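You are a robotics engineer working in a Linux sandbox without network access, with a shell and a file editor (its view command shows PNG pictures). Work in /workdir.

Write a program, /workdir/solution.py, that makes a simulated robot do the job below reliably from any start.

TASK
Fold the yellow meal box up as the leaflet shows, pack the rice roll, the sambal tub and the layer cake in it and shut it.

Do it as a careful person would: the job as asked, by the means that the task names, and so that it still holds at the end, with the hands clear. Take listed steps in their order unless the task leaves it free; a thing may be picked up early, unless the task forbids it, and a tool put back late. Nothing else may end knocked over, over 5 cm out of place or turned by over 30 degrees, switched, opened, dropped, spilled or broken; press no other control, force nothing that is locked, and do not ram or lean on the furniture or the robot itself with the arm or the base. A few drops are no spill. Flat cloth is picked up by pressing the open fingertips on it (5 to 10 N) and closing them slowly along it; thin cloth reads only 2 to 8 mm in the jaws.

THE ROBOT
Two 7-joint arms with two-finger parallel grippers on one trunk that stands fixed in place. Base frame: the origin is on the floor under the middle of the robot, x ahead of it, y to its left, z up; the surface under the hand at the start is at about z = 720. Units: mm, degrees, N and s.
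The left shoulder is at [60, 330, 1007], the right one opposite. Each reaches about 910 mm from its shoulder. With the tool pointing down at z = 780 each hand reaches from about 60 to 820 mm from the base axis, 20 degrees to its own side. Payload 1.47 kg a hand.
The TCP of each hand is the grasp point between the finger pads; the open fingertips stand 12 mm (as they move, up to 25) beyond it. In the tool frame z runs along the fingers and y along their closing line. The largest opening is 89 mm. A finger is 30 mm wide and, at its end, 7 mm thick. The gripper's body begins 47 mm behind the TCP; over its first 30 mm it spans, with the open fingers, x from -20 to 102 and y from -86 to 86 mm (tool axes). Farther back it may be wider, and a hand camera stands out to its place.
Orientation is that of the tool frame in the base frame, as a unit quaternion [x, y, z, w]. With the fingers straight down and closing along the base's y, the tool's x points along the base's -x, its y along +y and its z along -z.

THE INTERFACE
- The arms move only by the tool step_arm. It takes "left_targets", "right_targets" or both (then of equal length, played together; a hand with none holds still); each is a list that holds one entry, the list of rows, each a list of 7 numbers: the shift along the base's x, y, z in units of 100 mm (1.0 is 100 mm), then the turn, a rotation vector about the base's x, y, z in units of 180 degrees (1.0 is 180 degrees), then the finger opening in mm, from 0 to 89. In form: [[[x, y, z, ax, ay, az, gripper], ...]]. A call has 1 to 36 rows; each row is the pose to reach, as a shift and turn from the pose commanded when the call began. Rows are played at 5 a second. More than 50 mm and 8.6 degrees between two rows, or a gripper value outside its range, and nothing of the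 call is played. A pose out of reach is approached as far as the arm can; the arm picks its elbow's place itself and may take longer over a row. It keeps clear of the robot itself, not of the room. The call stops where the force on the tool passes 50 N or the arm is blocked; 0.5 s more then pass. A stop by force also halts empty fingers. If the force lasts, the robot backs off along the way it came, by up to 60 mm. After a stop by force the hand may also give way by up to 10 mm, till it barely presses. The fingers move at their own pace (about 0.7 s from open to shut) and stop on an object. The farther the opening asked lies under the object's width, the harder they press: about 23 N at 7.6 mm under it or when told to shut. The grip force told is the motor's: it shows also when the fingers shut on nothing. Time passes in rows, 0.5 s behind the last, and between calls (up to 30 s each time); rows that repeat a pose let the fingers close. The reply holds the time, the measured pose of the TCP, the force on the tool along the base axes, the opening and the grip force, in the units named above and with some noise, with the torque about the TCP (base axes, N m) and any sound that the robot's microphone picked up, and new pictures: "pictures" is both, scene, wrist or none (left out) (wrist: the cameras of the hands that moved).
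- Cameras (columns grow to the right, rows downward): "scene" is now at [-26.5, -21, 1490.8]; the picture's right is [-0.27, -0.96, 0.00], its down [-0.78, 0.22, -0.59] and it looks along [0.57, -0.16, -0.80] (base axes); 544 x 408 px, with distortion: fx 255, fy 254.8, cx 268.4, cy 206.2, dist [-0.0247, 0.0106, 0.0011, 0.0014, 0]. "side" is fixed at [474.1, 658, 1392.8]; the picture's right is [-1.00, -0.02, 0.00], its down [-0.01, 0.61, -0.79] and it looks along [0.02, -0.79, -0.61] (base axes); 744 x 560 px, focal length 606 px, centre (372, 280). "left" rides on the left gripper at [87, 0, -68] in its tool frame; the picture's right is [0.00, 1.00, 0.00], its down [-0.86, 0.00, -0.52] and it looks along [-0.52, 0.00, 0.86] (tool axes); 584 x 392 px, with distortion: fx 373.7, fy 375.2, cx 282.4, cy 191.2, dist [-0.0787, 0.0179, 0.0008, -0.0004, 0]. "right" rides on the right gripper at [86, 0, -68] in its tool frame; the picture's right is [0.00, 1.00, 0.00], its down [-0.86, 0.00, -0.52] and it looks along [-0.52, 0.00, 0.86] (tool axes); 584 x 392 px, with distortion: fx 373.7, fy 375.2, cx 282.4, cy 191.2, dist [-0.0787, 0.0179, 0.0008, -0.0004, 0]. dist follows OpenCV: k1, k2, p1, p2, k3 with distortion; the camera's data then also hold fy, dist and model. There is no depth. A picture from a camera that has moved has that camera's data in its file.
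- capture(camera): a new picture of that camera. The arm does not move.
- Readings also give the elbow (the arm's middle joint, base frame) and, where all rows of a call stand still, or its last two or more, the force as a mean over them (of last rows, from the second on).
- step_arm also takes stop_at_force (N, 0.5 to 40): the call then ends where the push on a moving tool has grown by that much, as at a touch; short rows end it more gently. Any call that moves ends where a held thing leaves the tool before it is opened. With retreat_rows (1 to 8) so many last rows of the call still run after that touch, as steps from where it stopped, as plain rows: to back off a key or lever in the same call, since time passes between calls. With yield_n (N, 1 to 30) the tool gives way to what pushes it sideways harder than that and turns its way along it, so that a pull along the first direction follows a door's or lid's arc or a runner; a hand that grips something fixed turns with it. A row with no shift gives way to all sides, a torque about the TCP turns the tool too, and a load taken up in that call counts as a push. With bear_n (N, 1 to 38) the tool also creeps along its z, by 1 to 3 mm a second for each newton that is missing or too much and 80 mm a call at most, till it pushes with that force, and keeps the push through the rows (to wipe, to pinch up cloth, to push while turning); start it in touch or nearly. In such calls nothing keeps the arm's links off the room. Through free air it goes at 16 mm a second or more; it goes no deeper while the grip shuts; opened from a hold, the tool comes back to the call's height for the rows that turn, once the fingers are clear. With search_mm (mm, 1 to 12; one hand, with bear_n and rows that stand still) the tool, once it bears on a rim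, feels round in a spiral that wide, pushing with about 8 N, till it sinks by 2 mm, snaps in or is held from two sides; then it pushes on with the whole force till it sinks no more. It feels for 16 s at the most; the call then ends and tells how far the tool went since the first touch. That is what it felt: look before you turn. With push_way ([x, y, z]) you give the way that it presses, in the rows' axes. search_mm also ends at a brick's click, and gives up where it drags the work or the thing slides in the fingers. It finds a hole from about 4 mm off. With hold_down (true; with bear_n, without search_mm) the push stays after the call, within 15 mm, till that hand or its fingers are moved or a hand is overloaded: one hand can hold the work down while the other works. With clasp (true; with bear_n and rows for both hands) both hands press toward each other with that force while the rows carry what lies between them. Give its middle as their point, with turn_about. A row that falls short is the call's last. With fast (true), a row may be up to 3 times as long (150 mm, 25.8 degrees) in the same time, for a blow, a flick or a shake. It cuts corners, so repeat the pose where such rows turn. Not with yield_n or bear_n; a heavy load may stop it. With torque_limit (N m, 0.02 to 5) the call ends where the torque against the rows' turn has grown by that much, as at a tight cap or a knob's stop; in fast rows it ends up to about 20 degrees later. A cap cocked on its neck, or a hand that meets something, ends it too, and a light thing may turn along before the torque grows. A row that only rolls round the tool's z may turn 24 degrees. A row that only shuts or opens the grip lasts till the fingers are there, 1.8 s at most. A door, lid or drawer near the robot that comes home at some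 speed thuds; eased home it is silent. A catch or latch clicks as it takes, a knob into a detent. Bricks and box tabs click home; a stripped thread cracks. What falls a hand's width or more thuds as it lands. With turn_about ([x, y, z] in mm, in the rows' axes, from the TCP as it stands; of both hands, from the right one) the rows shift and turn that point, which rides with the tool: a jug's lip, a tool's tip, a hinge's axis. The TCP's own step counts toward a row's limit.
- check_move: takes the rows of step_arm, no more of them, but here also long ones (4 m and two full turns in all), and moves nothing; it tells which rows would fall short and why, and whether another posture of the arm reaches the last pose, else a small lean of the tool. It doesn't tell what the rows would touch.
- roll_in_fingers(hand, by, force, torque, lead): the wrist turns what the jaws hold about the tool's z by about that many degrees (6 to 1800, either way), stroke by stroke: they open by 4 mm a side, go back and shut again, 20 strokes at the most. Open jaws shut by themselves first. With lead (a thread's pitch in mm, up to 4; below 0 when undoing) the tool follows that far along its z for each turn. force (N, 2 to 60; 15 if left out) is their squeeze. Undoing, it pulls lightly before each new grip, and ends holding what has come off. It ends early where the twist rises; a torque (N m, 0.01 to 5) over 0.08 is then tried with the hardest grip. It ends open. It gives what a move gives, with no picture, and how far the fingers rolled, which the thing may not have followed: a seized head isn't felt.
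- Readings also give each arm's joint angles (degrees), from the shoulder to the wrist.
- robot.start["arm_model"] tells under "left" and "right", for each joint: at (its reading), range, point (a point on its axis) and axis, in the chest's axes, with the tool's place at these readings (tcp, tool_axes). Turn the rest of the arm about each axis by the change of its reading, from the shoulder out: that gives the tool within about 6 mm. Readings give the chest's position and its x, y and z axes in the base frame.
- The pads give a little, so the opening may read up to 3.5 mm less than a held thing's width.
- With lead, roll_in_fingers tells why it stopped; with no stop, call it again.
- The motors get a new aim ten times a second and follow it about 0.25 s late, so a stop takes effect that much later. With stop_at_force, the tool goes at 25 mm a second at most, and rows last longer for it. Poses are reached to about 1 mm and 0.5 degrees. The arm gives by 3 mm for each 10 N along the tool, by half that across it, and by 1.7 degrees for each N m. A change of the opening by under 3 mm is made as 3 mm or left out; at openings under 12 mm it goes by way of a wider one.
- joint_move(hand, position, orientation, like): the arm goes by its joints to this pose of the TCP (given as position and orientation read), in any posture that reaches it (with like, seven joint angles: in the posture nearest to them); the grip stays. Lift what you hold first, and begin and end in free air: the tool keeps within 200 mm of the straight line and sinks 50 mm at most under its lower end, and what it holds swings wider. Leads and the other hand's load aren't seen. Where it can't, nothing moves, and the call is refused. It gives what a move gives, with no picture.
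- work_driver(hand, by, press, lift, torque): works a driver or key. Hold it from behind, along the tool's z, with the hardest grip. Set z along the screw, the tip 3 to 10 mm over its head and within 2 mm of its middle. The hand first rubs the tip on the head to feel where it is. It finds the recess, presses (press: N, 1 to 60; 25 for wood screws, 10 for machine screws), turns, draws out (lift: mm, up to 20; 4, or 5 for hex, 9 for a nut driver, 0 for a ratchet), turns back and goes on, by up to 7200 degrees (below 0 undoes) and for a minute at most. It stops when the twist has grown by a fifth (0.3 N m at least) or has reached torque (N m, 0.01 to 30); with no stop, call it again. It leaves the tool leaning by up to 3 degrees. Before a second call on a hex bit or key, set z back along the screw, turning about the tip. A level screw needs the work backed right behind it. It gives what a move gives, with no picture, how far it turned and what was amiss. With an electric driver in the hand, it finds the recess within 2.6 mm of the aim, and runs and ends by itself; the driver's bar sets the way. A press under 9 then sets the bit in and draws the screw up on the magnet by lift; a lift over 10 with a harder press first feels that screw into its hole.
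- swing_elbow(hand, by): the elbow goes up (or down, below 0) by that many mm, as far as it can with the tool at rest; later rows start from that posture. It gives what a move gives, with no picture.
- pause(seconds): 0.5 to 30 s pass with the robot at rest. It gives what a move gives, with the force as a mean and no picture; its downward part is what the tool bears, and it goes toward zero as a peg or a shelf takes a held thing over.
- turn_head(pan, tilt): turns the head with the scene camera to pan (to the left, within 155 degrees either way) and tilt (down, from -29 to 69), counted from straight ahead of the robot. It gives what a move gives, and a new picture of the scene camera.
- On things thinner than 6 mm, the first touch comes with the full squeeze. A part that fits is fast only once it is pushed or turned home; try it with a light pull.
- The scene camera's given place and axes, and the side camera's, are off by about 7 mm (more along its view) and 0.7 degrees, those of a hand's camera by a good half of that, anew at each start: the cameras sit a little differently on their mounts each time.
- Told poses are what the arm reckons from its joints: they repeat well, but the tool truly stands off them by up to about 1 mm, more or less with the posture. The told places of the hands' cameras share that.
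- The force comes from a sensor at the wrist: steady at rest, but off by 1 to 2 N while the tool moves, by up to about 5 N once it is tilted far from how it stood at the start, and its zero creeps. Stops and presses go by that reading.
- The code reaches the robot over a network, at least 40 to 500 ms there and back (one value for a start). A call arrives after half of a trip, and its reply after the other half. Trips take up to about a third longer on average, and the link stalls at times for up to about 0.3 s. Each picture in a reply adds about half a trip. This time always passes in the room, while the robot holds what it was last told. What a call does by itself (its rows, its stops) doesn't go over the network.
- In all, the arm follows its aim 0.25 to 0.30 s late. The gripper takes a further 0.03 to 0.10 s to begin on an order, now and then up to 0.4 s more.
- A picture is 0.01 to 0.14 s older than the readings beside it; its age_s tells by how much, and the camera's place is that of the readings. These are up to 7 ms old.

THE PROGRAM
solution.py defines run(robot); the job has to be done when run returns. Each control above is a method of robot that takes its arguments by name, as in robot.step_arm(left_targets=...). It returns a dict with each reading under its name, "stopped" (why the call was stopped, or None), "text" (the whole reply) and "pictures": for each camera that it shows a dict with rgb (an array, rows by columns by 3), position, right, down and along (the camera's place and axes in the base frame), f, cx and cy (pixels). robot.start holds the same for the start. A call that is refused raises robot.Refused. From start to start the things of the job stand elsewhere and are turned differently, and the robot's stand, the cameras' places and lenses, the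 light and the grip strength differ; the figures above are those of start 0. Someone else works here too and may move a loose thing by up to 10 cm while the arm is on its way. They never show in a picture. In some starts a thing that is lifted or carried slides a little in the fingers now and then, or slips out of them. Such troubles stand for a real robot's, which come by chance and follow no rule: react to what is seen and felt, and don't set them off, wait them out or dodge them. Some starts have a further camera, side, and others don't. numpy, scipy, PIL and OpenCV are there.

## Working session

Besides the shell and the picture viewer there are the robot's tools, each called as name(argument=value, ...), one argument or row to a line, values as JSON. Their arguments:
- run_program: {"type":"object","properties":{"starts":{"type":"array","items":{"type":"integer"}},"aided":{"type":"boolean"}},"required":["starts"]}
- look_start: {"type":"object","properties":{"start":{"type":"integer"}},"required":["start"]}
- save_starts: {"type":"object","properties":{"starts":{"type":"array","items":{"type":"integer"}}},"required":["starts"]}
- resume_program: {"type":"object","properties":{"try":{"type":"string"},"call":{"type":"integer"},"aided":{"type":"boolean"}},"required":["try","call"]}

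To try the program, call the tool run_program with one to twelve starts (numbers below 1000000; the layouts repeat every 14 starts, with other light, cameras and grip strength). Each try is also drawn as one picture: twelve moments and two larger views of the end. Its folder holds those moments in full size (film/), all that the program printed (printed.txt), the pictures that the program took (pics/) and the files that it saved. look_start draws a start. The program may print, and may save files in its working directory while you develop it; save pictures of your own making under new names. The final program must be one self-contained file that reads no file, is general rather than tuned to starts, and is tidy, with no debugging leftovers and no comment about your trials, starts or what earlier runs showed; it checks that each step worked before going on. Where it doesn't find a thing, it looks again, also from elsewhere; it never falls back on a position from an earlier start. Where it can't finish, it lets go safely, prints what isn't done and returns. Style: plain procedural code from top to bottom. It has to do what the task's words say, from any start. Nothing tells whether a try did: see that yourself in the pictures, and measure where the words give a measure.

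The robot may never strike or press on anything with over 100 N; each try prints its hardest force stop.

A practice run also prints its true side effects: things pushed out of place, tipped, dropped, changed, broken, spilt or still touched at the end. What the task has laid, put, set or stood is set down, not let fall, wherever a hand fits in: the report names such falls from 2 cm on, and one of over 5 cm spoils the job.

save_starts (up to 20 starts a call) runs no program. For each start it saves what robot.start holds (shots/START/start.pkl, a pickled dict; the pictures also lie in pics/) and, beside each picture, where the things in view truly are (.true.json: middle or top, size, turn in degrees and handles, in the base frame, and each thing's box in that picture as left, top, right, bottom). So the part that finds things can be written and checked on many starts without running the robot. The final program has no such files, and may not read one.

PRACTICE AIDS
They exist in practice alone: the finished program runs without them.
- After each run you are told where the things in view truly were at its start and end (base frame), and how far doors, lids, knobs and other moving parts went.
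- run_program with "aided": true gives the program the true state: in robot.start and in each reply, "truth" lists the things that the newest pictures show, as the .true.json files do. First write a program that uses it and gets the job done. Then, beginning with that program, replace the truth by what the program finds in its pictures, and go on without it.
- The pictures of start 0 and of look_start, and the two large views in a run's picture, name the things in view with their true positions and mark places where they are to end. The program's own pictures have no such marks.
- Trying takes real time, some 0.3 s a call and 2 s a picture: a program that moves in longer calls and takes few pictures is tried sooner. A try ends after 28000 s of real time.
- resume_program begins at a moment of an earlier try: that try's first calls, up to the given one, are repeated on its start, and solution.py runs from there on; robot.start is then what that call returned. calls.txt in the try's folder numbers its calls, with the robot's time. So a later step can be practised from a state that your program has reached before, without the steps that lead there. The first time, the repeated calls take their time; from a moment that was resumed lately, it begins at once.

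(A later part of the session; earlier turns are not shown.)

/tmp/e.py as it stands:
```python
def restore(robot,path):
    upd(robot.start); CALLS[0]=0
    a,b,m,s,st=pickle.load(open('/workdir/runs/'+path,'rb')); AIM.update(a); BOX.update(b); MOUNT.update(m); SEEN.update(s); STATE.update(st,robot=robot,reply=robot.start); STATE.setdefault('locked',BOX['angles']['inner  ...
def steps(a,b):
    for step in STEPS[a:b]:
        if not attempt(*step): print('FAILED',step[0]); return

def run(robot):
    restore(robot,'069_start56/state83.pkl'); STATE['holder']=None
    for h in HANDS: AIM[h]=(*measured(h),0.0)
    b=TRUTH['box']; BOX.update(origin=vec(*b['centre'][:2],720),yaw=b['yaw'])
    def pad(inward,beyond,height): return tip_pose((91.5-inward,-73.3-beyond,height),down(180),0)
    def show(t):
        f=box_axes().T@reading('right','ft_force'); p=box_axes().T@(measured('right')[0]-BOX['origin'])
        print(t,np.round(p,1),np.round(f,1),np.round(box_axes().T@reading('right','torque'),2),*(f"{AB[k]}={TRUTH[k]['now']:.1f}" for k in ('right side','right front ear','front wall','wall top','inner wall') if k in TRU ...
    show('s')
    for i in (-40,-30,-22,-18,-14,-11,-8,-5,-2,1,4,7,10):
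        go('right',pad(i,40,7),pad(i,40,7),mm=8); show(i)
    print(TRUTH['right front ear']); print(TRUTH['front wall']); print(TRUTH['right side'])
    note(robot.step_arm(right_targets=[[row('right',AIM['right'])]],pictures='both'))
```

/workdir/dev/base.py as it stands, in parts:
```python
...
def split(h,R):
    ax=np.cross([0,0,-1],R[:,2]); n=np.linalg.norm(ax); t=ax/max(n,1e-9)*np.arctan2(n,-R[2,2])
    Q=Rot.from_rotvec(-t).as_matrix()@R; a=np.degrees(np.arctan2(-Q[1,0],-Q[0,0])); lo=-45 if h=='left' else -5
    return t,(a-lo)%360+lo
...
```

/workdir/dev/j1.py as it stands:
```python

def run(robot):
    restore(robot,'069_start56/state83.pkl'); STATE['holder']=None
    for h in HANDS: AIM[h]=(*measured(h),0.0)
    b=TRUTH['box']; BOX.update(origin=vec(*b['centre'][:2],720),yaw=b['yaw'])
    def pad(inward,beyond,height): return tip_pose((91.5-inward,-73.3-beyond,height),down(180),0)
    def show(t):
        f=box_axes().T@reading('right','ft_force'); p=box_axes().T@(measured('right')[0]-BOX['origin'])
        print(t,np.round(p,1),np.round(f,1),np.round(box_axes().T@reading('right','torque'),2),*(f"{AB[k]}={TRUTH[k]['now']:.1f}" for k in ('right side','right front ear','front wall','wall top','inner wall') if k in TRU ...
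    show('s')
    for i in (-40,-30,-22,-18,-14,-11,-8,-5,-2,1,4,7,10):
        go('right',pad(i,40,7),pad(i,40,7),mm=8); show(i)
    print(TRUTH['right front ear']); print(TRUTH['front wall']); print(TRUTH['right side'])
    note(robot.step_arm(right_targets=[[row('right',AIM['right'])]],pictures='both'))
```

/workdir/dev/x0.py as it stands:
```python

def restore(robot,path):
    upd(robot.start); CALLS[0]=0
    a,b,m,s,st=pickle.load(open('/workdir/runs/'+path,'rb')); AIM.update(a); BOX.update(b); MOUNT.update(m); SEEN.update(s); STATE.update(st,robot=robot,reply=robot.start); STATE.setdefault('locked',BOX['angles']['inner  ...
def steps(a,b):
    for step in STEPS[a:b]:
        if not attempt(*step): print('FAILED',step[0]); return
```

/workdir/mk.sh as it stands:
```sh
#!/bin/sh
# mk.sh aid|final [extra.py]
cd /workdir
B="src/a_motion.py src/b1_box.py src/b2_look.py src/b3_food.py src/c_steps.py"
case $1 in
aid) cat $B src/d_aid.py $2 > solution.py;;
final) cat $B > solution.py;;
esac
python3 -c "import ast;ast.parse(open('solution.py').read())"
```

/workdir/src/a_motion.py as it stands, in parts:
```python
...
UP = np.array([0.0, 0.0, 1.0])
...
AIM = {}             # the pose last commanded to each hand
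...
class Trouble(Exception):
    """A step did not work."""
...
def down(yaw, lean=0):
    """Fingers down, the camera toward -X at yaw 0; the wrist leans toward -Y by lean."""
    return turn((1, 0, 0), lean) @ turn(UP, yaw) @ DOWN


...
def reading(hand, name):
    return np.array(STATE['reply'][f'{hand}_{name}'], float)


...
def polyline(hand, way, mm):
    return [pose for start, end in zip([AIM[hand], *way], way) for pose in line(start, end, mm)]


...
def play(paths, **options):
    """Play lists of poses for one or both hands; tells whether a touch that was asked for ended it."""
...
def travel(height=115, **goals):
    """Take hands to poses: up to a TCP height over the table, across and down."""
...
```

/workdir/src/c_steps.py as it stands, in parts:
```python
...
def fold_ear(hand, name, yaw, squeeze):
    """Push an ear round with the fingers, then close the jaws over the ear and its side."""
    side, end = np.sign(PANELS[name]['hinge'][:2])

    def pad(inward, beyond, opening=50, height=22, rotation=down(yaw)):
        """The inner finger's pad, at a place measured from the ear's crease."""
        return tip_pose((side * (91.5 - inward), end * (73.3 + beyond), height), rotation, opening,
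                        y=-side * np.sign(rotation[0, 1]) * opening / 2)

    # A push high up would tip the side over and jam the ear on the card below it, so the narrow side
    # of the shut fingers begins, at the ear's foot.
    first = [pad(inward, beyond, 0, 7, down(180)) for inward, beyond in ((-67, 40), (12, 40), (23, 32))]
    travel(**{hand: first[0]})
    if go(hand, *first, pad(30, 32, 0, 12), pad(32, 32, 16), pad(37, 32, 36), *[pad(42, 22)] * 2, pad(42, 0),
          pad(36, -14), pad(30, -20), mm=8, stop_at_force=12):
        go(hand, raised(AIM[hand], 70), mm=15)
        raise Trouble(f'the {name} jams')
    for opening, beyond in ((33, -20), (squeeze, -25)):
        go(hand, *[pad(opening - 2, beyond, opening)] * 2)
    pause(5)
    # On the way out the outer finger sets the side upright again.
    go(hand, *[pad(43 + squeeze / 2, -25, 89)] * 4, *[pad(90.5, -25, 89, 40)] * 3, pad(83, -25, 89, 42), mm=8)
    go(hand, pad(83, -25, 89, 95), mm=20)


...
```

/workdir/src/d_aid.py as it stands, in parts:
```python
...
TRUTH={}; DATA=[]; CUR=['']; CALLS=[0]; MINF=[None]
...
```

resume_program(
  try="069_start56",
  call=94,
  aided=true,
)

```text
start 56: the program ran to its end; ended at 192 s after 14 calls; force stops 0; side effects: meal box back is still touched; meal box right front ear is still touched; picture: runs/071_start56/film.png
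truly, at the start (base frame, mm): yellow meal box middle [520.0, -91.0, 721.0], turned -9.0 degrees; rice roll middle [460.0, -404.0, 738.0], turned 74.0 degrees; yellow meal box inside top [520.0, -89.0, 723.0], turned -9.0 degrees; sambal tub middle [532.0, -424.0, 738.0], turned 74.0 degrees; layer cake middle [605.0, -445.0, 738.0], turned 74.0 degrees; yellow meal box left side middle [401.0, -73.0, 721.0], turned to -0.0 degrees (shut 90.0, open 0.0); yellow meal box left back ear middle [417.0, 29.0, 721.0], turned to 0.0 degrees (shut 90.0, open 0.0); yellow meal box left front ear middle [385.0, -174.0, 721.0], turned to -0.0 degrees (shut 90.0, open 0.0); serving tray middle [532.0, -424.0, 725.0], turned 74.0 degrees; yellow meal box back wall middle [536.0, 14.0, 721.0], turned to -0.0 degrees (shut 90.0, open 0.0); yellow meal box left lid wing middle [444.0, 133.0, 721.0], turned to 0.0 degrees (shut 90.0, open 0.0); yellow meal box front wall middle [504.0, -195.0, 721.0], turned to -0.0 degrees (shut 90.0, open 0.0); yellow meal box lid middle [552.0, 113.0, 721.0], turned to 0.0 degrees (shut 90.0, open 0.0); yellow meal box wall top middle [499.0, -227.0, 721.0], turned to -0.0 degrees (shut 90.0, open 0.0); yellow meal box inner wall middle [494.0, -259.0, 721.0], turned to 0.0 degrees (shut 90.0, open 0.0); yellow meal box right side middle [639.0, -109.0, 721.0], turned to -0.0 degrees (shut 90.0, open 0.0)
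truly, at the end (base frame, mm): yellow meal box middle [506.0, 43.0, 723.0], turned -14.0 degrees; rice roll middle [460.0, -404.0, 738.0], turned 74.0 degrees; yellow meal box inside top [507.0, 44.0, 724.0], turned -14.0 degrees; sambal tub middle [532.0, -424.0, 738.0], turned 74.0 degrees; layer cake middle [605.0, -445.0, 738.0], turned 74.0 degrees; yellow meal box right front ear middle [551.0, -69.0, 751.0], turned to 35.6 degrees (shut 90.0, open 0.0); yellow meal box back wall middle [532.0, 145.0, 721.0], turned to 0.9 degrees (shut 90.0, open 0.0); yellow meal box front wall middle [480.0, -60.0, 723.0], turned to -3.1 degrees (shut 90.0, open 0.0); yellow meal box wall top middle [472.0, -91.0, 722.0], turned to 1.4 degrees (shut 90.0, open 0.0); yellow meal box left back ear middle [428.0, 165.0, 750.0], turned to -29.1 degrees (shut 90.0, open 0.0); yellow meal box inner wall middle [464.0, -122.0, 721.0], turned to 0.8 degrees (shut 90.0, open 0.0); yellow meal box right back ear middle [632.0, 111.0, 752.0], turned to -34.4 degrees (shut 90.0, open 0.0); yellow meal box lid middle [557.0, 242.0, 721.0], turned to 0.0 degrees (shut 90.0, open 0.0); yellow meal box right side middle [591.0, 21.0, 752.0], turned to 97.0 degrees (shut 90.0, open 0.0); yellow meal box left side middle [418.0, 66.0, 752.0], turned to 90.5 degrees (shut 90.0, open 0.0); yellow meal box left lid wing middle [452.0, 273.0, 722.0], turned to 0.0 degrees (shut 90.0, open 0.0)
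truly, parts that move: yellow meal box left side turns from 90 (shut) to 0 (open) degrees: -0 at the start, -0 to 90.5 on the way, 90.5 at the end; yellow meal box left back ear turns from 90 (shut) to 0 (open) degrees: 0 at the start, -29.1 to 0 on the way, -29.1 at the end; yellow meal box left front ear turns from 90 (shut) to 0 (open) degrees: -0 at the start, -0 to -0 on the way, -0 at the end; yellow meal box back wall turns from 90 (shut) to 0 (open) degrees: -0 at the start, -0 to 0.9 on the way, 0.9 at the end; yellow meal box left lid wing turns from 90 (shut) to 0 (open) degrees: 0 at the start, 0 to 0 on the way, 0 at the end; yellow meal box front wall turns from 90 (shut) to 0 (open) degrees: -0 at the start, -3.1 to -0 on the way, -3.1 at the end; yellow meal box lid turns from 90 (shut) to 0 (open) degrees: 0 at the start, 0 to 0 on the way, 0 at the end; yellow meal box wall top turns from 90 (shut) to 0 (open) degrees: -0 at the start, -0.1 to 1.4 on the way, 1.4 at the end
s [ 160.2 -114.7   31.3] [-0.2 -0.7 -0.4] [ 0.11 -0.03 -0.01] Rs=92.0 Rfe=-34.4 F=0.0 T=-0.1 [0. 0. 1.] 0
-40 [ 130.3 -113.    31.2] [-0.2 -0.8 -0.2] [ 0.12 -0.03 -0.01] Rs=92.0 Rfe=-25.0 F=0.0 T=-0.1 I=0.1 [0. 0. 1.] 0
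-30 [ 120.3 -113.6   31.3] [-0.1 -0.8 -0.5] [ 0.15 -0.03 -0.01] Rs=92.0 Rfe=-14.5 F=0.0 T=-0.1 I=0.1 [0. 0. 1.] 0
-22 [ 112.5 -113.1   30.7] [-0.1 -0.5 -0.2] [ 0.13 -0.05  0.  ] Rs=92.0 Rfe=-5.2 F=0.0 T=-0.1 I=0.1 [0. 0. 1.] 0
-18 [ 108.9 -113.1   30.7] [ 0.1 -0.9 -0.6] [ 0.12 -0.03  0.01] Rs=92.0 Rfe=-0.7 F=0.0 T=-0.1 I=0.1 [0. 0. 1.] 0
-14 [ 104.7 -113.2   31.2] [ 0.4 -0.7 -0.8] [ 0.1  -0.04  0.  ] Rs=92.0 Rfe=6.0 F=0.0 T=-0.1 I=0.1 [0. 0. 2.] 0
-11 [ 101.4 -112.9   31.6] [ 0.3 -1.2 -0.5] [ 0.12 -0.03  0.  ] Rs=92.0 Rfe=11.6 F=0.0 T=-0.1 I=0.1 [1.  0.2 2. ] 0
-8 [  98.9 -113.    31.1] [ 0.6 -1.3 -0.9] [ 0.15 -0.    0.  ] Rs=92.0 Rfe=15.7 F=0.0 T=-0.1 I=0.1 [1.  0.2 2. ] 0
-5 [  95.3 -112.6   31.1] [ 0.3 -1.1 -0.8] [ 0.15 -0.05  0.  ] Rs=93.1 Rfe=21.7 F=0.0 T=-0.1 I=0.1 [1.  0.2 2. ] 0
-2 [  92.9 -113.8   31.4] [ 0.5 -1.2 -0.7] [ 0.19 -0.06 -0.01] Rs=93.7 Rfe=23.9 F=0.0 T=-0.1 I=0.1 [1.  0.2 1. ] 0
1 [  89.8 -113.4   31.5] [ 1.5 -1.4 -0.3] [ 0.18 -0.02 -0.02] Rs=94.9 Rfe=28.5 F=-0.6 T=0.2 I=0.1 [1.  0.2 2. ] 0
4 [  87.3 -113.3   31.8] [ 2.3 -1.4 -0.1] [ 0.15 -0.01 -0.02] Rs=95.8 Rfe=31.7 F=-1.5 T=0.7 I=0.4 [1.  0.2 2. ] 0
7 [  85.5 -113.    31.9] [ 3.4 -1.3  0.5] [ 0.16 -0.03 -0.04] Rs=96.4 Rfe=33.4 F=-2.2 T=1.1 I=0.5 [0. 0. 2.] 1
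10 [  83.1 -113.3   32.4] [ 4.  -1.6  0.4] [ 0.15 -0.03 -0.04] Rs=97.0 Rfe=35.5 F=-3.1 T=1.4 I=0.8 [0. 0. 3.] 1
{'name': 'yellow meal box right front ear', 'centre': [551.0, -69.0, 751.0], 'handles': [[534.0, -84.0, 745.0]], 'moves': 'turns', 'axis': [0.12, -0.04, -0.99], 'pivot': [573.0, -50.0, 753.0], 'now': 35.5, 'shut_open': [90.0, 0.0]}
{'name': 'yellow meal box front wall', 'centre': [480.0, -60.0, 723.0], 'moves': 'turns', 'axis': [-0.97, 0.25, 0.0], 'pivot': [487.0, -32.0, 724.0], 'now': -3.1, 'shut_open': [90.0, 0.0]}
{'name': 'yellow meal box right side', 'centre': [591.0, 21.0, 752.0], 'moves': 'turns', 'axis': [-0.25, -0.97, 0.02], 'pivot': [595.0, 20.0, 723.0], 'now': 97.0, 'shut_open': [90.0, 0.0]}
```

```bash
cd /workdir; python3 - <<'E'
s=open('src/c_steps.py').read()
a=s.index("    # A push high up would tip"); b=s.index("        raise Trouble(f'the {name} jams')")
s=s[:a]+'''    # The side tips over easily, and the ear's tip then digs into the card below it. So the narrow side
    # of the shut fingers begins at the ear's foot, and it keeps rising to draw the tip up with it.
    first = [pad(inward, beyond, 0, height, down(180))
             for inward, beyond, height in ((-67, 44, 7), (-16, 44, 7), (2, 40, 13), (14, 33, 19))]
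    travel(**{hand: first[0]})
    if go(hand, *first, pad(30, 32, 0, 25), pad(32, 32, 16, 25), pad(37, 32, 36, 25), *[pad(42, 22)] * 2, pad(42, 0),
          pad(36, -14), pad(30, -20), mm=8, stop_at_force=12):
        go(hand, (AIM[hand][0] + UP * 70, AIM[hand][1], min(reading(hand, 'grip_width'), 50)), mm=15)
'''+s[b:]
open('src/c_steps.py','w').write(s)
E
cat > dev/j2.py <<'E'

_go=go
def go(hand,*way,mm=40,**o):
    if o.get('stop_at_force')!=12: return _go(hand,*way,mm=mm,**o)
    path=polyline(hand,way,mm); f0=reading(hand,'ft_force'); out=[]
    for i in range(0,len(path),3):
        if play({hand:path[i:i+3]},**o): print(' '.join(out)); return True
        e=CUR_EAR[0]; out.append(f"{TRUTH[e]['now']:.0f}/{TRUTH[e.split()[0]+' side']['now']:.0f}/{np.linalg.norm(reading(hand,'ft_force')-f0):.1f}" if e in TRUTH else '?')
    print(CUR_EAR[0],' '.join(out)); return False
CUR_EAR=['']; _fe=fold_ear
def fold_ear(hand,name,*a): CUR_EAR[0]=name; _fe(hand,name,*a)
def run(robot):
    restore(robot,'069_start56/state83.pkl'); steps(4,6)
E
cat dev/x0.py dev/j2.py > /tmp/e.py; ./mk.sh aid /tmp/e.py; grep -n "^83 \|^82 " runs/069_start56/calls.txt
```

```text
82:82 152.3 s step_arm
83:83 152.4 s capture
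```

resume_program(
  try="069_start56",
  call=83,
  aided=true,
)

```text
start 56: the program ran to its end; ended at 347 s after 115 calls; force stops 0; side effects: meal box front is still touched; picture: runs/072_start56/film.png
truly, at the start (base frame, mm): yellow meal box middle [520.0, -91.0, 721.0], turned -9.0 degrees; rice roll middle [460.0, -404.0, 738.0], turned 74.0 degrees; yellow meal box inside top [520.0, -89.0, 723.0], turned -9.0 degrees; sambal tub middle [532.0, -424.0, 738.0], turned 74.0 degrees; layer cake middle [605.0, -445.0, 738.0], turned 74.0 degrees; yellow meal box left side middle [401.0, -73.0, 721.0], turned to -0.0 degrees (shut 90.0, open 0.0); yellow meal box left back ear middle [417.0, 29.0, 721.0], turned to 0.0 degrees (shut 90.0, open 0.0); yellow meal box left front ear middle [385.0, -174.0, 721.0], turned to -0.0 degrees (shut 90.0, open 0.0); serving tray middle [532.0, -424.0, 725.0], turned 74.0 degrees; yellow meal box back wall middle [536.0, 14.0, 721.0], turned to -0.0 degrees (shut 90.0, open 0.0); yellow meal box left lid wing middle [444.0, 133.0, 721.0], turned to 0.0 degrees (shut 90.0, open 0.0); yellow meal box front wall middle [504.0, -195.0, 721.0], turned to -0.0 degrees (shut 90.0, open 0.0); yellow meal box lid middle [552.0, 113.0, 721.0], turned to 0.0 degrees (shut 90.0, open 0.0); yellow meal box wall top middle [499.0, -227.0, 721.0], turned to -0.0 degrees (shut 90.0, open 0.0); yellow meal box inner wall middle [494.0, -259.0, 721.0], turned to 0.0 degrees (shut 90.0, open 0.0); yellow meal box right side middle [639.0, -109.0, 721.0], turned to -0.0 degrees (shut 90.0, open 0.0)
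truly, at the end (base frame, mm): yellow meal box middle [514.0, 42.0, 722.0], turned -11.0 degrees; rice roll middle [460.0, -404.0, 738.0], turned 74.0 degrees; yellow meal box inside top [514.0, 44.0, 723.0], turned -11.0 degrees; sambal tub middle [532.0, -424.0, 738.0], turned 74.0 degrees; layer cake middle [605.0, -445.0, 738.0], turned 74.0 degrees; yellow meal box front wall middle [494.0, -62.0, 721.0], turned to 0.1 degrees (shut 90.0, open 0.0); yellow meal box wall top middle [488.0, -94.0, 722.0], turned to 0.9 degrees (shut 90.0, open 0.0); yellow meal box inner wall middle [482.0, -125.0, 722.0], turned to 0.7 degrees (shut 90.0, open 0.0); yellow meal box left front ear middle [440.0, -15.0, 750.0], turned to 97.2 degrees (shut 90.0, open 0.0); yellow meal box right front ear middle [560.0, -41.0, 749.0], turned to 91.6 degrees (shut 90.0, open 0.0); yellow meal box left side middle [425.0, 59.0, 751.0], turned to 91.5 degrees (shut 90.0, open 0.0); yellow meal box right side middle [603.0, 25.0, 751.0], turned to 91.9 degrees (shut 90.0, open 0.0); yellow meal box back wall middle [534.0, 146.0, 722.0], turned to -0.2 degrees (shut 90.0, open 0.0); yellow meal box left back ear middle [467.0, 124.0, 750.0], turned to 92.8 degrees (shut 90.0, open 0.0); yellow meal box right back ear middle [587.0, 101.0, 750.0], turned to 93.5 degrees (shut 90.0, open 0.0); yellow meal box lid middle [553.0, 245.0, 722.0], turned to 0.0 degrees (shut 90.0, open 0.0)
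truly, parts that move: yellow meal box left side turns from 90 (shut) to 0 (open) degrees: -0 at the start, -0 to 154 on the way, 91.5 at the end; yellow meal box left back ear turns from 90 (shut) to 0 (open) degrees: 0 at the start, -55.6 to 158.6 on the way, 92.8 at the end; yellow meal box left front ear turns from 90 (shut) to 0 (open) degrees: -0 at the start, -55.6 to 165.4 on the way, 97.2 at the end; yellow meal box back wall turns from 90 (shut) to 0 (open) degrees: -0 at the start, -1.1 to 3.1 on the way, -0.2 at the end; yellow meal box left lid wing turns from 90 (shut) to 0 (open) degrees: 0 at the start, 0 to 0 on the way, 0 at the end; yellow meal box front wall turns from 90 (shut) to 0 (open) degrees: -0 at the start, -6.8 to 0.7 on the way, 0.1 at the end; yellow meal box lid turns from 90 (shut) to 0 (open) degrees: 0 at the start, -0.1 to 0.1 on the way, 0 at the end; yellow meal box wall top turns from 90 (shut) to 0 (open) degrees: -0 at the start, -0.1 to 0.9 on the way, 0.9 at the end
right front ear -34/92/0.5 -17/92/0.7 8/92/0.6 35/96/1.9 50/95/3.0 55/90/1.3 58/89/1.1 64/86/1.1 69/86/1.0 82/87/1.0 110/87/1.0 134/84/1.0 139/83/1.0
left front ear -29/90/0.2 -14/90/0.6 11/91/0.6 36/96/2.6 44/99/3.8 48/96/1.8 48/96/3.1 50/95/3.9 63/91/1.2 82/91/1.2 120/90/0.9 146/86/1.0 151/85/1.1
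right back ear -34/92/0.2 -16/92/0.8 11/92/0.5 44/92/1.4 54/91/1.2 60/89/1.2 62/89/1.1 66/88/0.8 72/89/0.8 83/90/0.8 112/90/0.9 135/88/1.0 140/87/0.8
left back ear -29/83/0.4 -12/86/0.5 9/90/0.5 44/92/1.3 51/92/1.0 53/92/1.5 61/92/1.1 66/92/1.0 71/92/1.0 84/92/1.1 113/91/0.7 137/90/1.1 141/89/1.1
```

```bash
cd /workdir
python3 - <<'E'
s=open('dev/j1.py').read()
s=s.replace("down(180),0)","down(180,12),0)")
s=s.replace("for i in (-40,-30,-22,-18,-14,-11,-8,-5,-2,1,4,7,10):\n        go('right',pad(i,40,7),pad(i,40,7),mm=8); show(i)","for i,b in ((-50,48),(-30,48),(-16,48),(-9,48),(-2,46),(4,44),(10,41),(15,37),(20,32),(23,27)):\n        go('right',pad(i,b,7),pad(i,b,7),mm=8); show(i)")
s=s.replace("    print(TRUTH['right front ear']); print(TRUTH['front wall']); print(TRUTH['right side'])\n","")
open('dev/j1.py','w').write(s)
E
cat dev/x0.py dev/j1.py > /tmp/e.py; ./mk.sh aid /tmp/e.py
```

```text
(no output)
```

resume_program(
  try="069_start56",
  call=94,
  aided=true,
)

```text
start 56: the program ran to its end; ended at 189 s after 11 calls; force stops 0; side effects: meal box back is still touched; meal box right front ear is still touched; picture: runs/073_start56/film.png
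truly, at the start (base frame, mm): yellow meal box middle [520.0, -91.0, 721.0], turned -9.0 degrees; rice roll middle [460.0, -404.0, 738.0], turned 74.0 degrees; yellow meal box inside top [520.0, -89.0, 723.0], turned -9.0 degrees; sambal tub middle [532.0, -424.0, 738.0], turned 74.0 degrees; layer cake middle [605.0, -445.0, 738.0], turned 74.0 degrees; yellow meal box left side middle [401.0, -73.0, 721.0], turned to -0.0 degrees (shut 90.0, open 0.0); yellow meal box left back ear middle [417.0, 29.0, 721.0], turned to 0.0 degrees (shut 90.0, open 0.0); yellow meal box left front ear middle [385.0, -174.0, 721.0], turned to -0.0 degrees (shut 90.0, open 0.0); serving tray middle [532.0, -424.0, 725.0], turned 74.0 degrees; yellow meal box back wall middle [536.0, 14.0, 721.0], turned to -0.0 degrees (shut 90.0, open 0.0); yellow meal box left lid wing middle [444.0, 133.0, 721.0], turned to 0.0 degrees (shut 90.0, open 0.0); yellow meal box front wall middle [504.0, -195.0, 721.0], turned to -0.0 degrees (shut 90.0, open 0.0); yellow meal box lid middle [552.0, 113.0, 721.0], turned to 0.0 degrees (shut 90.0, open 0.0); yellow meal box wall top middle [499.0, -227.0, 721.0], turned to -0.0 degrees (shut 90.0, open 0.0); yellow meal box inner wall middle [494.0, -259.0, 721.0], turned to 0.0 degrees (shut 90.0, open 0.0); yellow meal box right side middle [639.0, -109.0, 721.0], turned to -0.0 degrees (shut 90.0, open 0.0)
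truly, at the end (base frame, mm): yellow meal box middle [507.0, 43.0, 722.0], turned -14.0 degrees; rice roll middle [460.0, -404.0, 738.0], turned 74.0 degrees; yellow meal box inside top [507.0, 44.0, 723.0], turned -14.0 degrees; sambal tub middle [532.0, -424.0, 738.0], turned 74.0 degrees; layer cake middle [605.0, -445.0, 738.0], turned 74.0 degrees; yellow meal box right front ear middle [548.0, -56.0, 750.0], turned to 65.5 degrees (shut 90.0, open 0.0); yellow meal box back wall middle [532.0, 145.0, 721.0], turned to 0.0 degrees (shut 90.0, open 0.0); yellow meal box front wall middle [481.0, -60.0, 722.0], turned to 0.0 degrees (shut 90.0, open 0.0); yellow meal box wall top middle [473.0, -91.0, 722.0], turned to -0.1 degrees (shut 90.0, open 0.0); yellow meal box inner wall middle [465.0, -122.0, 722.0], turned to 0.1 degrees (shut 90.0, open 0.0); yellow meal box left back ear middle [428.0, 164.0, 751.0], turned to -29.1 degrees (shut 90.0, open 0.0); yellow meal box lid middle [557.0, 243.0, 721.0], turned to 0.0 degrees (shut 90.0, open 0.0); yellow meal box right side middle [595.0, 20.0, 751.0], turned to 91.1 degrees (shut 90.0, open 0.0); yellow meal box right back ear middle [635.0, 111.0, 751.0], turned to -34.4 degrees (shut 90.0, open 0.0); yellow meal box left side middle [418.0, 65.0, 751.0], turned to 90.5 degrees (shut 90.0, open 0.0); yellow meal box left lid wing middle [452.0, 272.0, 722.0], turned to 0.0 degrees (shut 90.0, open 0.0)
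truly, parts that move: yellow meal box left side turns from 90 (shut) to 0 (open) degrees: -0 at the start, -0 to 90.5 on the way, 90.5 at the end; yellow meal box left back ear turns from 90 (shut) to 0 (open) degrees: 0 at the start, -29.1 to 0 on the way, -29.1 at the end; yellow meal box left front ear turns from 90 (shut) to 0 (open) degrees: -0 at the start, -0 to -0 on the way, -0 at the end; yellow meal box back wall turns from 90 (shut) to 0 (open) degrees: -0 at the start, -0 to 0.1 on the way, 0 at the end; yellow meal box left lid wing turns from 90 (shut) to 0 (open) degrees: 0 at the start, 0 to 0 on the way, 0 at the end; yellow meal box front wall turns from 90 (shut) to 0 (open) degrees: -0 at the start, -0 to -0 on the way, 0 at the end; yellow meal box lid turns from 90 (shut) to 0 (open) degrees: 0 at the start, 0 to 0 on the way, 0 at the end; yellow meal box wall top turns from 90 (shut) to 0 (open) degrees: -0 at the start, -0.1 to -0 on the way, -0.1 at the end
s [ 160.2 -114.7   31.3] [-0.2 -0.7 -0.4] [ 0.11 -0.03 -0.01] Rs=92.0 Rfe=-34.4 F=0.0 T=-0.1 [0. 0. 1.] 0
-50 [ 140.5 -126.3   30.7] [-0.1 -0.9 -0.3] [ 0.15 -0.    0.  ] Rs=92.0 Rfe=-32.5 F=0.0 T=-0.1 I=0.1 [0. 0. 1.] 0
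-30 [ 120.8 -126.9   31. ] [ 0.5 -2.4 -0.3] [ 0.16 -0.04  0.02] Rs=92.0 Rfe=-12.8 F=0.0 T=-0.1 I=0.1 [0. 0. 2.] 0
-16 [ 106.1 -126.1   30.5] [ 0.2 -0.5 -0.4] [ 0.11 -0.01 -0.01] Rs=91.1 Rfe=3.3 F=0.0 T=-0.1 I=0.1 [0. 0. 1.] 0
-9 [  99.9 -126.7   30.7] [ 0.4 -0.6 -0.5] [0.13 0.   0.  ] Rs=91.1 Rfe=11.8 F=0.0 T=-0.1 I=0.1 [1.  0.2 1. ] 0
-2 [  92.5 -124.1   31. ] [ 0.3 -0.8 -0.3] [ 0.15 -0.01  0.  ] Rs=91.1 Rfe=21.8 F=0.0 T=-0.1 I=0.1 [1.  0.2 1. ] 0
4 [  86.6 -122.7   30.8] [ 0.8 -0.9 -0.2] [0.14 0.   0.  ] Rs=91.1 Rfe=30.0 F=0.0 T=-0.1 I=0.1 [1.  0.2 1. ] 0
10 [  80.5 -119.3   30.4] [ 0.1 -1.9 -0.6] [ 0.14 -0.05  0.01] Rs=91.1 Rfe=39.2 F=0.0 T=-0.1 I=0.1 [1.  0.2 1. ] 0
15 [  75.8 -115.2   30.8] [ 0.5 -1.2 -0.7] [ 0.16 -0.06 -0.01] Rs=91.0 Rfe=47.2 F=0.0 T=-0.1 I=0.1 [1.  0.2 2. ] 0
20 [  71.2 -110.8   30.7] [ 0.4 -1.6 -0.9] [ 0.19 -0.07  0.  ] Rs=91.0 Rfe=55.3 F=0.0 T=-0.1 I=0.1 [1.  0.2 2. ] 0
23 [  67.5 -104.7   30.4] [-0.  -1.9  0.1] [ 0.16 -0.04 -0.01] Rs=91.0 Rfe=66.0 F=0.0 T=-0.1 I=0.1 [1.  0.2 1. ] 0
```

```bash
cd /workdir; python3 - <<'E'
s=open('src/c_steps.py').read()
a=s.index("    # The side tips over easily"); b=s.index("        go(hand, (AIM[hand][0] + UP * 70")
s=s[:a]+'''    # A push high up would tip the side over, and the ear's tip would dig into the card below it.
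    # So the shut fingers begin with their narrow side, leaning to meet the ear at its very foot.
    first = [pad(inward, beyond, 0, 7, down(180, -12 * end))
             for inward, beyond in ((-67, 46), (-9, 47), (4, 44), (15, 37), (24, 27))]
    travel(**{hand: first[0]})
    if go(hand, *first, pad(34, 27, 0), pad(35, 26, 16), pad(39, 24, 34), *[pad(42, 22)] * 2, pad(42, 0),
          pad(36, -14), pad(30, -20), mm=8, stop_at_force=12):
'''+s[b:]
open('src/c_steps.py','w').write(s)
E
sed -i 's/range(0,len(path),3)/range(0,len(path),4)/; s/path\[i:i+3\]/path[i:i+4]/' dev/j2.py; cat dev/x0.py dev/j2.py > /tmp/e.py; ./mk.sh aid /tmp/e.py
```

```text
(no output)
```

resume_program(
  try="069_start56",
  call=83,
  aided=true,
)

```text
start 56: the program ran to its end; ended at 327 s after 94 calls; force stops 0; side effects: meal box front is still touched; picture: runs/074_start56/film.png
truly, at the start (base frame, mm): yellow meal box middle [520.0, -91.0, 721.0], turned -9.0 degrees; rice roll middle [460.0, -404.0, 738.0], turned 74.0 degrees; yellow meal box inside top [520.0, -89.0, 723.0], turned -9.0 degrees; sambal tub middle [532.0, -424.0, 738.0], turned 74.0 degrees; layer cake middle [605.0, -445.0, 738.0], turned 74.0 degrees; yellow meal box left side middle [401.0, -73.0, 721.0], turned to -0.0 degrees (shut 90.0, open 0.0); yellow meal box left back ear middle [417.0, 29.0, 721.0], turned to 0.0 degrees (shut 90.0, open 0.0); yellow meal box left front ear middle [385.0, -174.0, 721.0], turned to -0.0 degrees (shut 90.0, open 0.0); serving tray middle [532.0, -424.0, 725.0], turned 74.0 degrees; yellow meal box back wall middle [536.0, 14.0, 721.0], turned to -0.0 degrees (shut 90.0, open 0.0); yellow meal box left lid wing middle [444.0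, 133.0, 721.0], turned to 0.0 degrees (shut 90.0, open 0.0); yellow meal box front wall middle [504.0, -195.0, 721.0], turned to -0.0 degrees (shut 90.0, open 0.0); yellow meal box lid middle [552.0, 113.0, 721.0], turned to 0.0 degrees (shut 90.0, open 0.0); yellow meal box wall top middle [499.0, -227.0, 721.0], turned to -0.0 degrees (shut 90.0, open 0.0); yellow meal box inner wall middle [494.0, -259.0, 721.0], turned to 0.0 degrees (shut 90.0, open 0.0); yellow meal box right side middle [639.0, -109.0, 721.0], turned to -0.0 degrees (shut 90.0, open 0.0)
truly, at the end (base frame, mm): yellow meal box middle [507.0, 42.0, 722.0], turned -14.0 degrees; rice roll middle [460.0, -404.0, 738.0], turned 74.0 degrees; yellow meal box inside top [507.0, 44.0, 723.0], turned -14.0 degrees; sambal tub middle [532.0, -424.0, 738.0], turned 74.0 degrees; yellow meal box front wall middle [481.0, -60.0, 721.0], turned to 0.1 degrees (shut 90.0, open 0.0); yellow meal box wall top middle [473.0, -92.0, 721.0], turned to 0.1 degrees (shut 90.0, open 0.0); yellow meal box left front ear middle [429.0, -14.0, 750.0], turned to 89.5 degrees (shut 90.0, open 0.0); yellow meal box inner wall middle [465.0, -123.0, 722.0], turned to 0.1 degrees (shut 90.0, open 0.0); yellow meal box right front ear middle [548.0, -43.0, 749.0], turned to 91.3 degrees (shut 90.0, open 0.0); yellow meal box left side middle [419.0, 64.0, 751.0], turned to 91.5 degrees (shut 90.0, open 0.0); yellow meal box right side middle [595.0, 20.0, 751.0], turned to 91.9 degrees (shut 90.0, open 0.0); yellow meal box back wall middle [533.0, 145.0, 722.0], turned to -0.2 degrees (shut 90.0, open 0.0); yellow meal box left back ear middle [465.0, 127.0, 750.0], turned to 92.2 degrees (shut 90.0, open 0.0); yellow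 meal box right back ear middle [584.0, 98.0, 750.0], turned to 90.4 degrees (shut 90.0, open 0.0); yellow meal box lid middle [557.0, 242.0, 722.0], turned to 0.1 degrees (shut 90.0, open 0.0); yellow meal box left lid wing middle [452.0, 272.0, 722.0], turned to 0.0 degrees (shut 90.0, open 0.0)
truly, parts that move: yellow meal box left side turns from 90 (shut) to 0 (open) degrees: -0 at the start, -0 to 91.5 on the way, 91.5 at the end; yellow meal box left back ear turns from 90 (shut) to 0 (open) degrees: 0 at the start, -29.1 to 156.8 on the way, 92.2 at the end; yellow meal box left front ear turns from 90 (shut) to 0 (open) degrees: -0 at the start, -29.2 to 158.2 on the way, 89.5 at the end; yellow meal box back wall turns from 90 (shut) to 0 (open) degrees: -0 at the start, -1.2 to 0.8 on the way, -0.2 at the end; yellow meal box left lid wing turns from 90 (shut) to 0 (open) degrees: 0 at the start, 0 to 0 on the way, 0 at the end; yellow meal box front wall turns from 90 (shut) to 0 (open) degrees: -0 at the start, -0 to 0.7 on the way, 0.1 at the end; yellow meal box lid turns from 90 (shut) to 0 (open) degrees: 0 at the start, -0.1 to 0.1 on the way, 0.1 at the end; yellow meal box wall top turns from 90 (shut) to 0 (open) degrees: -0 at the start, -0.1 to 0.1 on the way, 0.1 at the end
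right front ear -29/92/0.4 -1/91/4.2 36/91/0.8 64/90/1.1 71/86/0.9 72/83/1.0 77/84/1.1 91/84/1.2 128/84/0.9 138/83/1.1
left front ear -28/90/0.5 1/90/0.7 36/90/1.4 64/90/1.0 67/90/1.2 72/90/1.3 76/89/1.0 91/88/0.9 129/86/0.6 138/84/0.6
right back ear -29/92/0.5 -0/92/4.9 38/91/1.2 67/90/1.3 74/84/1.2 77/78/0.8 80/80/1.2 92/83/2.9 130/83/0.7 139/81/0.8
left back ear -29/91/0.1 -0/91/0.8 37/91/1.5 66/91/0.9 70/91/1.5 75/91/1.3 79/90/0.8 94/89/0.9 131/88/0.6 140/87/0.9
```

```bash
cd /workdir; python3 - <<'E'
s=open('src/c_steps.py').read()
s=s.replace('''    first = [pad(inward, beyond, 0, 7, down(180, -12 * end))
             for inward, beyond in ((-67, 46), (-9, 47), (4, 44), (15, 37), (24, 27))]''','''    first = [pad(inward, beyond, 0, 7, down(180, -lean * end)) for inward, beyond, lean in
             ((-67, 38, 0), (-22, 40, 0), (-12, 46, 12), (4, 44, 12), (15, 37, 12), (24, 27, 12))]''')
open('src/c_steps.py','w').write(s)
E
sed -i 's/range(0,len(path),4)/range(0,len(path),2)/; s/path\[i:i+4\]/path[i:i+2]/' dev/j2.py; cat dev/x0.py dev/j2.py > /tmp/e.py; ./mk.sh aid /tmp/e.py
```

```text
(no output)
```

resume_program(
  try="069_start56",
  call=83,
  aided=true,
)

```text
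start 56: the program ran to its end; ended at 364 s after 145 calls; force stops 0; side effects: meal box front is still touched; picture: runs/075_start56/film.png
truly, at the start (base frame, mm): yellow meal box middle [520.0, -91.0, 721.0], turned -9.0 degrees; rice roll middle [460.0, -404.0, 738.0], turned 74.0 degrees; yellow meal box inside top [520.0, -89.0, 723.0], turned -9.0 degrees; sambal tub middle [532.0, -424.0, 738.0], turned 74.0 degrees; layer cake middle [605.0, -445.0, 738.0], turned 74.0 degrees; yellow meal box left side middle [401.0, -73.0, 721.0], turned to -0.0 degrees (shut 90.0, open 0.0); yellow meal box left back ear middle [417.0, 29.0, 721.0], turned to 0.0 degrees (shut 90.0, open 0.0); yellow meal box left front ear middle [385.0, -174.0, 721.0], turned to -0.0 degrees (shut 90.0, open 0.0); serving tray middle [532.0, -424.0, 725.0], turned 74.0 degrees; yellow meal box back wall middle [536.0, 14.0, 721.0], turned to -0.0 degrees (shut 90.0, open 0.0); yellow meal box left lid wing middle [444.0, 133.0, 721.0], turned to 0.0 degrees (shut 90.0, open 0.0); yellow meal box front wall middle [504.0, -195.0, 721.0], turned to -0.0 degrees (shut 90.0, open 0.0); yellow meal box lid middle [552.0, 113.0, 721.0], turned to 0.0 degrees (shut 90.0, open 0.0); yellow meal box wall top middle [499.0, -227.0, 721.0], turned to -0.0 degrees (shut 90.0, open 0.0); yellow meal box inner wall middle [494.0, -259.0, 721.0], turned to 0.0 degrees (shut 90.0, open 0.0); yellow meal box right side middle [639.0, -109.0, 721.0], turned to -0.0 degrees (shut 90.0, open 0.0)
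truly, at the end (base frame, mm): yellow meal box middle [504.0, 34.0, 722.0], turned -16.0 degrees; rice roll middle [460.0, -404.0, 738.0], turned 74.0 degrees; yellow meal box inside top [504.0, 36.0, 723.0], turned -16.0 degrees; sambal tub middle [532.0, -424.0, 738.0], turned 74.0 degrees; yellow meal box front wall middle [474.0, -67.0, 721.0], turned to 0.1 degrees (shut 90.0, open 0.0); yellow meal box wall top middle [465.0, -98.0, 721.0], turned to 0.1 degrees (shut 90.0, open 0.0); yellow meal box left front ear middle [424.0, -19.0, 750.0], turned to 89.5 degrees (shut 90.0, open 0.0); yellow meal box inner wall middle [456.0, -129.0, 722.0], turned to 0.1 degrees (shut 90.0, open 0.0); yellow meal box right front ear middle [542.0, -52.0, 749.0], turned to 92.0 degrees (shut 90.0, open 0.0); yellow meal box left side middle [416.0, 60.0, 751.0], turned to 91.5 degrees (shut 90.0, open 0.0); yellow meal box right side middle [591.0, 9.0, 751.0], turned to 91.9 degrees (shut 90.0, open 0.0); yellow meal box back wall middle [533.0, 136.0, 722.0], turned to -0.2 degrees (shut 90.0, open 0.0); yellow meal box right back ear middle [583.0, 89.0, 750.0], turned to 88.1 degrees (shut 90.0, open 0.0); yellow meal box left back ear middle [465.0, 121.0, 750.0], turned to 91.5 degrees (shut 90.0, open 0.0); yellow meal box lid middle [561.0, 233.0, 722.0], turned to 0.1 degrees (shut 90.0, open 0.0); yellow meal box left lid wing middle [457.0, 266.0, 722.0], turned to 0.0 degrees (shut 90.0, open 0.0)
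truly, parts that move: yellow meal box left side turns from 90 (shut) to 0 (open) degrees: -0 at the start, -0 to 91.8 on the way, 91.5 at the end; yellow meal box left back ear turns from 90 (shut) to 0 (open) degrees: 0 at the start, -29.1 to 156.8 on the way, 91.5 at the end; yellow meal box left front ear turns from 90 (shut) to 0 (open) degrees: -0 at the start, -29.2 to 157.7 on the way, 89.5 at the end; yellow meal box back wall turns from 90 (shut) to 0 (open) degrees: -0 at the start, -1.3 to 0.9 on the way, -0.2 at the end; yellow meal box left lid wing turns from 90 (shut) to 0 (open) degrees: 0 at the start, 0 to 0 on the way, 0 at the end; yellow meal box front wall turns from 90 (shut) to 0 (open) degrees: -0 at the start, -0 to 1 on the way, 0.1 at the end; yellow meal box lid turns from 90 (shut) to 0 (open) degrees: 0 at the start, -0.3 to 0.1 on the way, 0.1 at the end; yellow meal box wall top turns from 90 (shut) to 0 (open) degrees: -0 at the start, -0.1 to 0.1 on the way, 0.1 at the end
right front ear -34/92/0.8 -32/92/0.6 -17/92/0.7 -1/92/0.5 12/92/1.2 27/92/1.1 44/91/1.4 63/92/1.3 67/88/1.4 69/86/1.4 72/84/1.2 72/83/1.5 74/83/1.3 76/82/1.4 80/85/1.1 83/85/1.2 101/85/1.1 120/84/1.2 133/83/1.0 139/82/1.4
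left front ear -29/90/0.3 -29/90/0.2 -14/90/0.2 -1/90/0.5 14/90/0.8 28/90/1.2 45/90/0.6 63/90/1.3 64/90/0.5 65/90/1.0 67/90/1.3 69/91/0.9 72/90/1.0 74/89/0.6 80/88/0.9 82/88/1.0 100/88/1.1 118/86/0.8 133/85/0.8 138/84/0.8
right back ear -34/92/0.2 -31/92/0.2 -16/92/0.7 -1/92/0.6 14/92/0.1 29/92/0.8 46/92/0.9 65/92/1.0 68/89/0.9 72/86/1.1 75/83/1.0 74/81/1.3 76/79/1.2 79/78/1.0 82/82/1.4 84/83/0.8 94/82/7.5 97/83/12.3 100/84/13.0 102/84/11.9
left back ear -29/91/0.5 -29/91/0.5 -16/91/0.4 -1/91/0.8 14/91/1.2 28/91/1.3 46/90/1.0 65/90/1.1 66/90/1.3 68/90/1.3 71/91/0.9 72/92/1.2 75/92/0.8 76/91/0.9 81/88/0.7 84/88/0.6 102/88/0.9 121/87/0.7 134/86/0.9 139/85/0.8
```

```bash
cd /workdir; python3 - <<'E'
s=open('src/c_steps.py').read()
s=s.replace("def pad(inward, beyond, opening=50, height=22, rotation=down(yaw)):","def pad(inward, beyond, opening=68, height=22, rotation=down(yaw)):")
s=s.replace('''pad(34, 27, 0), pad(35, 26, 16), pad(39, 24, 34), *[pad(42, 22)] * 2, pad(42, 0),
          pad(36, -14), pad(30, -20), mm=8''','''pad(34, 27, 0), pad(35, 26, 16), pad(37, 25, 34), pad(39, 24, 51), *[pad(42, 22)] * 2,
          pad(42, 0), pad(36, -14), pad(30, -20, 52), mm=8''')
s=s.replace("min(reading(hand, 'grip_width'), 50)","min(reading(hand, 'grip_width'), 68)")
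open('src/c_steps.py','w').write(s)
E
sed -i 's/range(0,len(path),2)/range(0,len(path),3)/; s/path\[i:i+2\]/path[i:i+3]/' dev/j2.py; cat dev/x0.py dev/j2.py > /tmp/e.py; ./mk.sh aid /tmp/e.py; sed -n '/^def fold_ear(/,/^def fold_ears/p' src/c_steps.py
```

```text
def fold_ear(hand, name, yaw, squeeze):
    """Push an ear round with the fingers, then close the jaws over the ear and its side."""
    side, end = np.sign(PANELS[name]['hinge'][:2])

    def pad(inward, beyond, opening=68, height=22, rotation=down(yaw)):
        """The inner finger's pad, at a place measured from the ear's crease."""
        return tip_pose((side * (91.5 - inward), end * (73.3 + beyond), height), rotation, opening,
                        y=-side * np.sign(rotation[0, 1]) * opening / 2)

    # A push high up would tip the side over, and the ear's tip would dig into the card below it.
    # So the shut fingers begin with their narrow side, leaning to meet the ear at its very foot.
    first = [pad(inward, beyond, 0, 7, down(180, -lean * end)) for inward, beyond, lean in
             ((-67, 38, 0), (-22, 40, 0), (-12, 46, 12), (4, 44, 12), (15, 37, 12), (24, 27, 12))]
    travel(**{hand: first[0]})
    if go(hand, *first, pad(34, 27, 0), pad(35, 26, 16), pad(37, 25, 34), pad(39, 24, 51), *[pad(42, 22)] * 2,
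          pad(42, 0), pad(36, -14), pad(30, -20, 52), mm=8, stop_at_force=12):
        go(hand, (AIM[hand][0] + UP * 70, AIM[hand][1], min(reading(hand, 'grip_width'), 68)), mm=15)
        raise Trouble(f'the {name} jams')
    for opening, beyond in ((33, -20), (squeeze, -25)):
        go(hand, *[pad(opening - 2, beyond, opening)] * 2)
    pause(5)
    # On the way out the outer finger sets the side upright again.
    go(hand, *[pad(43 + squeeze / 2, -25, 89)] * 4, *[pad(90.5, -25, 89, 40)] * 3, pad(83, -25, 89, 42), mm=8)
    go(hand, pad(83, -25, 89, 95), mm=20)


def fold_ears(end):
```

resume_program(
  try="069_start56",
  call=83,
  aided=true,
)

```text
start 56: the program ran to its end; ended at 336 s after 106 calls; force stops 0; side effects: meal box front is still touched; picture: runs/076_start56/film.png
truly, at the start (base frame, mm): yellow meal box middle [520.0, -91.0, 721.0], turned -9.0 degrees; rice roll middle [460.0, -404.0, 738.0], turned 74.0 degrees; yellow meal box inside top [520.0, -89.0, 723.0], turned -9.0 degrees; sambal tub middle [532.0, -424.0, 738.0], turned 74.0 degrees; layer cake middle [605.0, -445.0, 738.0], turned 74.0 degrees; yellow meal box left side middle [401.0, -73.0, 721.0], turned to -0.0 degrees (shut 90.0, open 0.0); yellow meal box left back ear middle [417.0, 29.0, 721.0], turned to 0.0 degrees (shut 90.0, open 0.0); yellow meal box left front ear middle [385.0, -174.0, 721.0], turned to -0.0 degrees (shut 90.0, open 0.0); serving tray middle [532.0, -424.0, 725.0], turned 74.0 degrees; yellow meal box back wall middle [536.0, 14.0, 721.0], turned to -0.0 degrees (shut 90.0, open 0.0); yellow meal box left lid wing middle [444.0, 133.0, 721.0], turned to 0.0 degrees (shut 90.0, open 0.0); yellow meal box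 front wall middle [504.0, -195.0, 721.0], turned to -0.0 degrees (shut 90.0, open 0.0); yellow meal box lid middle [552.0, 113.0, 721.0], turned to 0.0 degrees (shut 90.0, open 0.0); yellow meal box wall top middle [499.0, -227.0, 721.0], turned to -0.0 degrees (shut 90.0, open 0.0); yellow meal box inner wall middle [494.0, -259.0, 721.0], turned to 0.0 degrees (shut 90.0, open 0.0); yellow meal box right side middle [639.0, -109.0, 721.0], turned to -0.0 degrees (shut 90.0, open 0.0)
truly, at the end (base frame, mm): yellow meal box middle [508.0, 43.0, 722.0], turned -14.0 degrees; rice roll middle [460.0, -404.0, 738.0], turned 74.0 degrees; yellow meal box inside top [508.0, 45.0, 723.0], turned -14.0 degrees; sambal tub middle [532.0, -424.0, 738.0], turned 74.0 degrees; yellow meal box front wall middle [483.0, -60.0, 721.0], turned to 0.1 degrees (shut 90.0, open 0.0); yellow meal box wall top middle [475.0, -91.0, 721.0], turned to 0.1 degrees (shut 90.0, open 0.0); yellow meal box left front ear middle [431.0, -13.0, 750.0], turned to 90.7 degrees (shut 90.0, open 0.0); yellow meal box inner wall middle [467.0, -122.0, 722.0], turned to 0.1 degrees (shut 90.0, open 0.0); yellow meal box right front ear middle [550.0, -42.0, 749.0], turned to 91.2 degrees (shut 90.0, open 0.0); yellow meal box left side middle [419.0, 64.0, 751.0], turned to 91.5 degrees (shut 90.0, open 0.0); yellow meal box right side middle [595.0, 22.0, 751.0], turned to 91.9 degrees (shut 90.0, open 0.0); yellow meal box back wall middle [532.0, 146.0, 722.0], turned to -0.2 degrees (shut 90.0, open 0.0); yellow meal box left back ear middle [465.0, 127.0, 750.0], turned to 92.7 degrees (shut 90.0, open 0.0); yellow meal box right back ear middle [584.0, 99.0, 750.0], turned to 92.3 degrees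 (shut 90.0, open 0.0); yellow meal box lid middle [556.0, 244.0, 722.0], turned to 0.0 degrees (shut 90.0, open 0.0); yellow meal box left lid wing middle [451.0, 273.0, 722.0], turned to 0.0 degrees (shut 90.0, open 0.0)
truly, parts that move: yellow meal box left side turns from 90 (shut) to 0 (open) degrees: -0 at the start, -0 to 91.5 on the way, 91.5 at the end; yellow meal box left back ear turns from 90 (shut) to 0 (open) degrees: 0 at the start, -29.1 to 158.8 on the way, 92.7 at the end; yellow meal box left front ear turns from 90 (shut) to 0 (open) degrees: -0 at the start, -29.2 to 155 on the way, 90.7 at the end; yellow meal box back wall turns from 90 (shut) to 0 (open) degrees: -0 at the start, -1.2 to 0.7 on the way, -0.2 at the end; yellow meal box left lid wing turns from 90 (shut) to 0 (open) degrees: 0 at the start, 0 to 0 on the way, 0 at the end; yellow meal box front wall turns from 90 (shut) to 0 (open) degrees: -0 at the start, -0 to 0.8 on the way, 0.1 at the end; yellow meal box lid turns from 90 (shut) to 0 (open) degrees: 0 at the start, -0.2 to 0.1 on the way, 0 at the end; yellow meal box wall top turns from 90 (shut) to 0 (open) degrees: -0 at the start, -0.1 to 0.1 on the way, 0.1 at the end
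right front ear -34/92/0.5 -16/92/0.8 6/92/0.6 27/92/0.9 53/92/0.9 67/89/1.4 70/85/1.3 72/83/1.4 75/83/1.2 78/85/1.0 83/85/0.9 109/85/1.1 138/82/0.7
left front ear -29/90/0.4 -14/90/0.4 7/90/0.8 28/90/1.2 54/90/1.1 64/90/1.4 68/90/1.7 71/91/1.4 74/91/0.9 78/89/0.8 82/89/0.9 110/88/1.0 139/85/1.0
right back ear -34/92/0.4 -16/92/0.4 7/92/0.6 28/92/0.9 56/91/1.2 69/89/1.3 73/86/1.1 76/84/1.1 77/81/0.6 81/83/0.9 85/84/0.9 112/84/0.8 139/82/0.8
left back ear -29/91/0.3 -16/91/0.8 6/91/1.0 29/91/1.2 57/91/1.3 67/91/1.2 70/91/1.6 73/92/1.4 76/90/0.9 80/89/0.9 85/88/0.8 114/88/0.8 141/85/0.9
```

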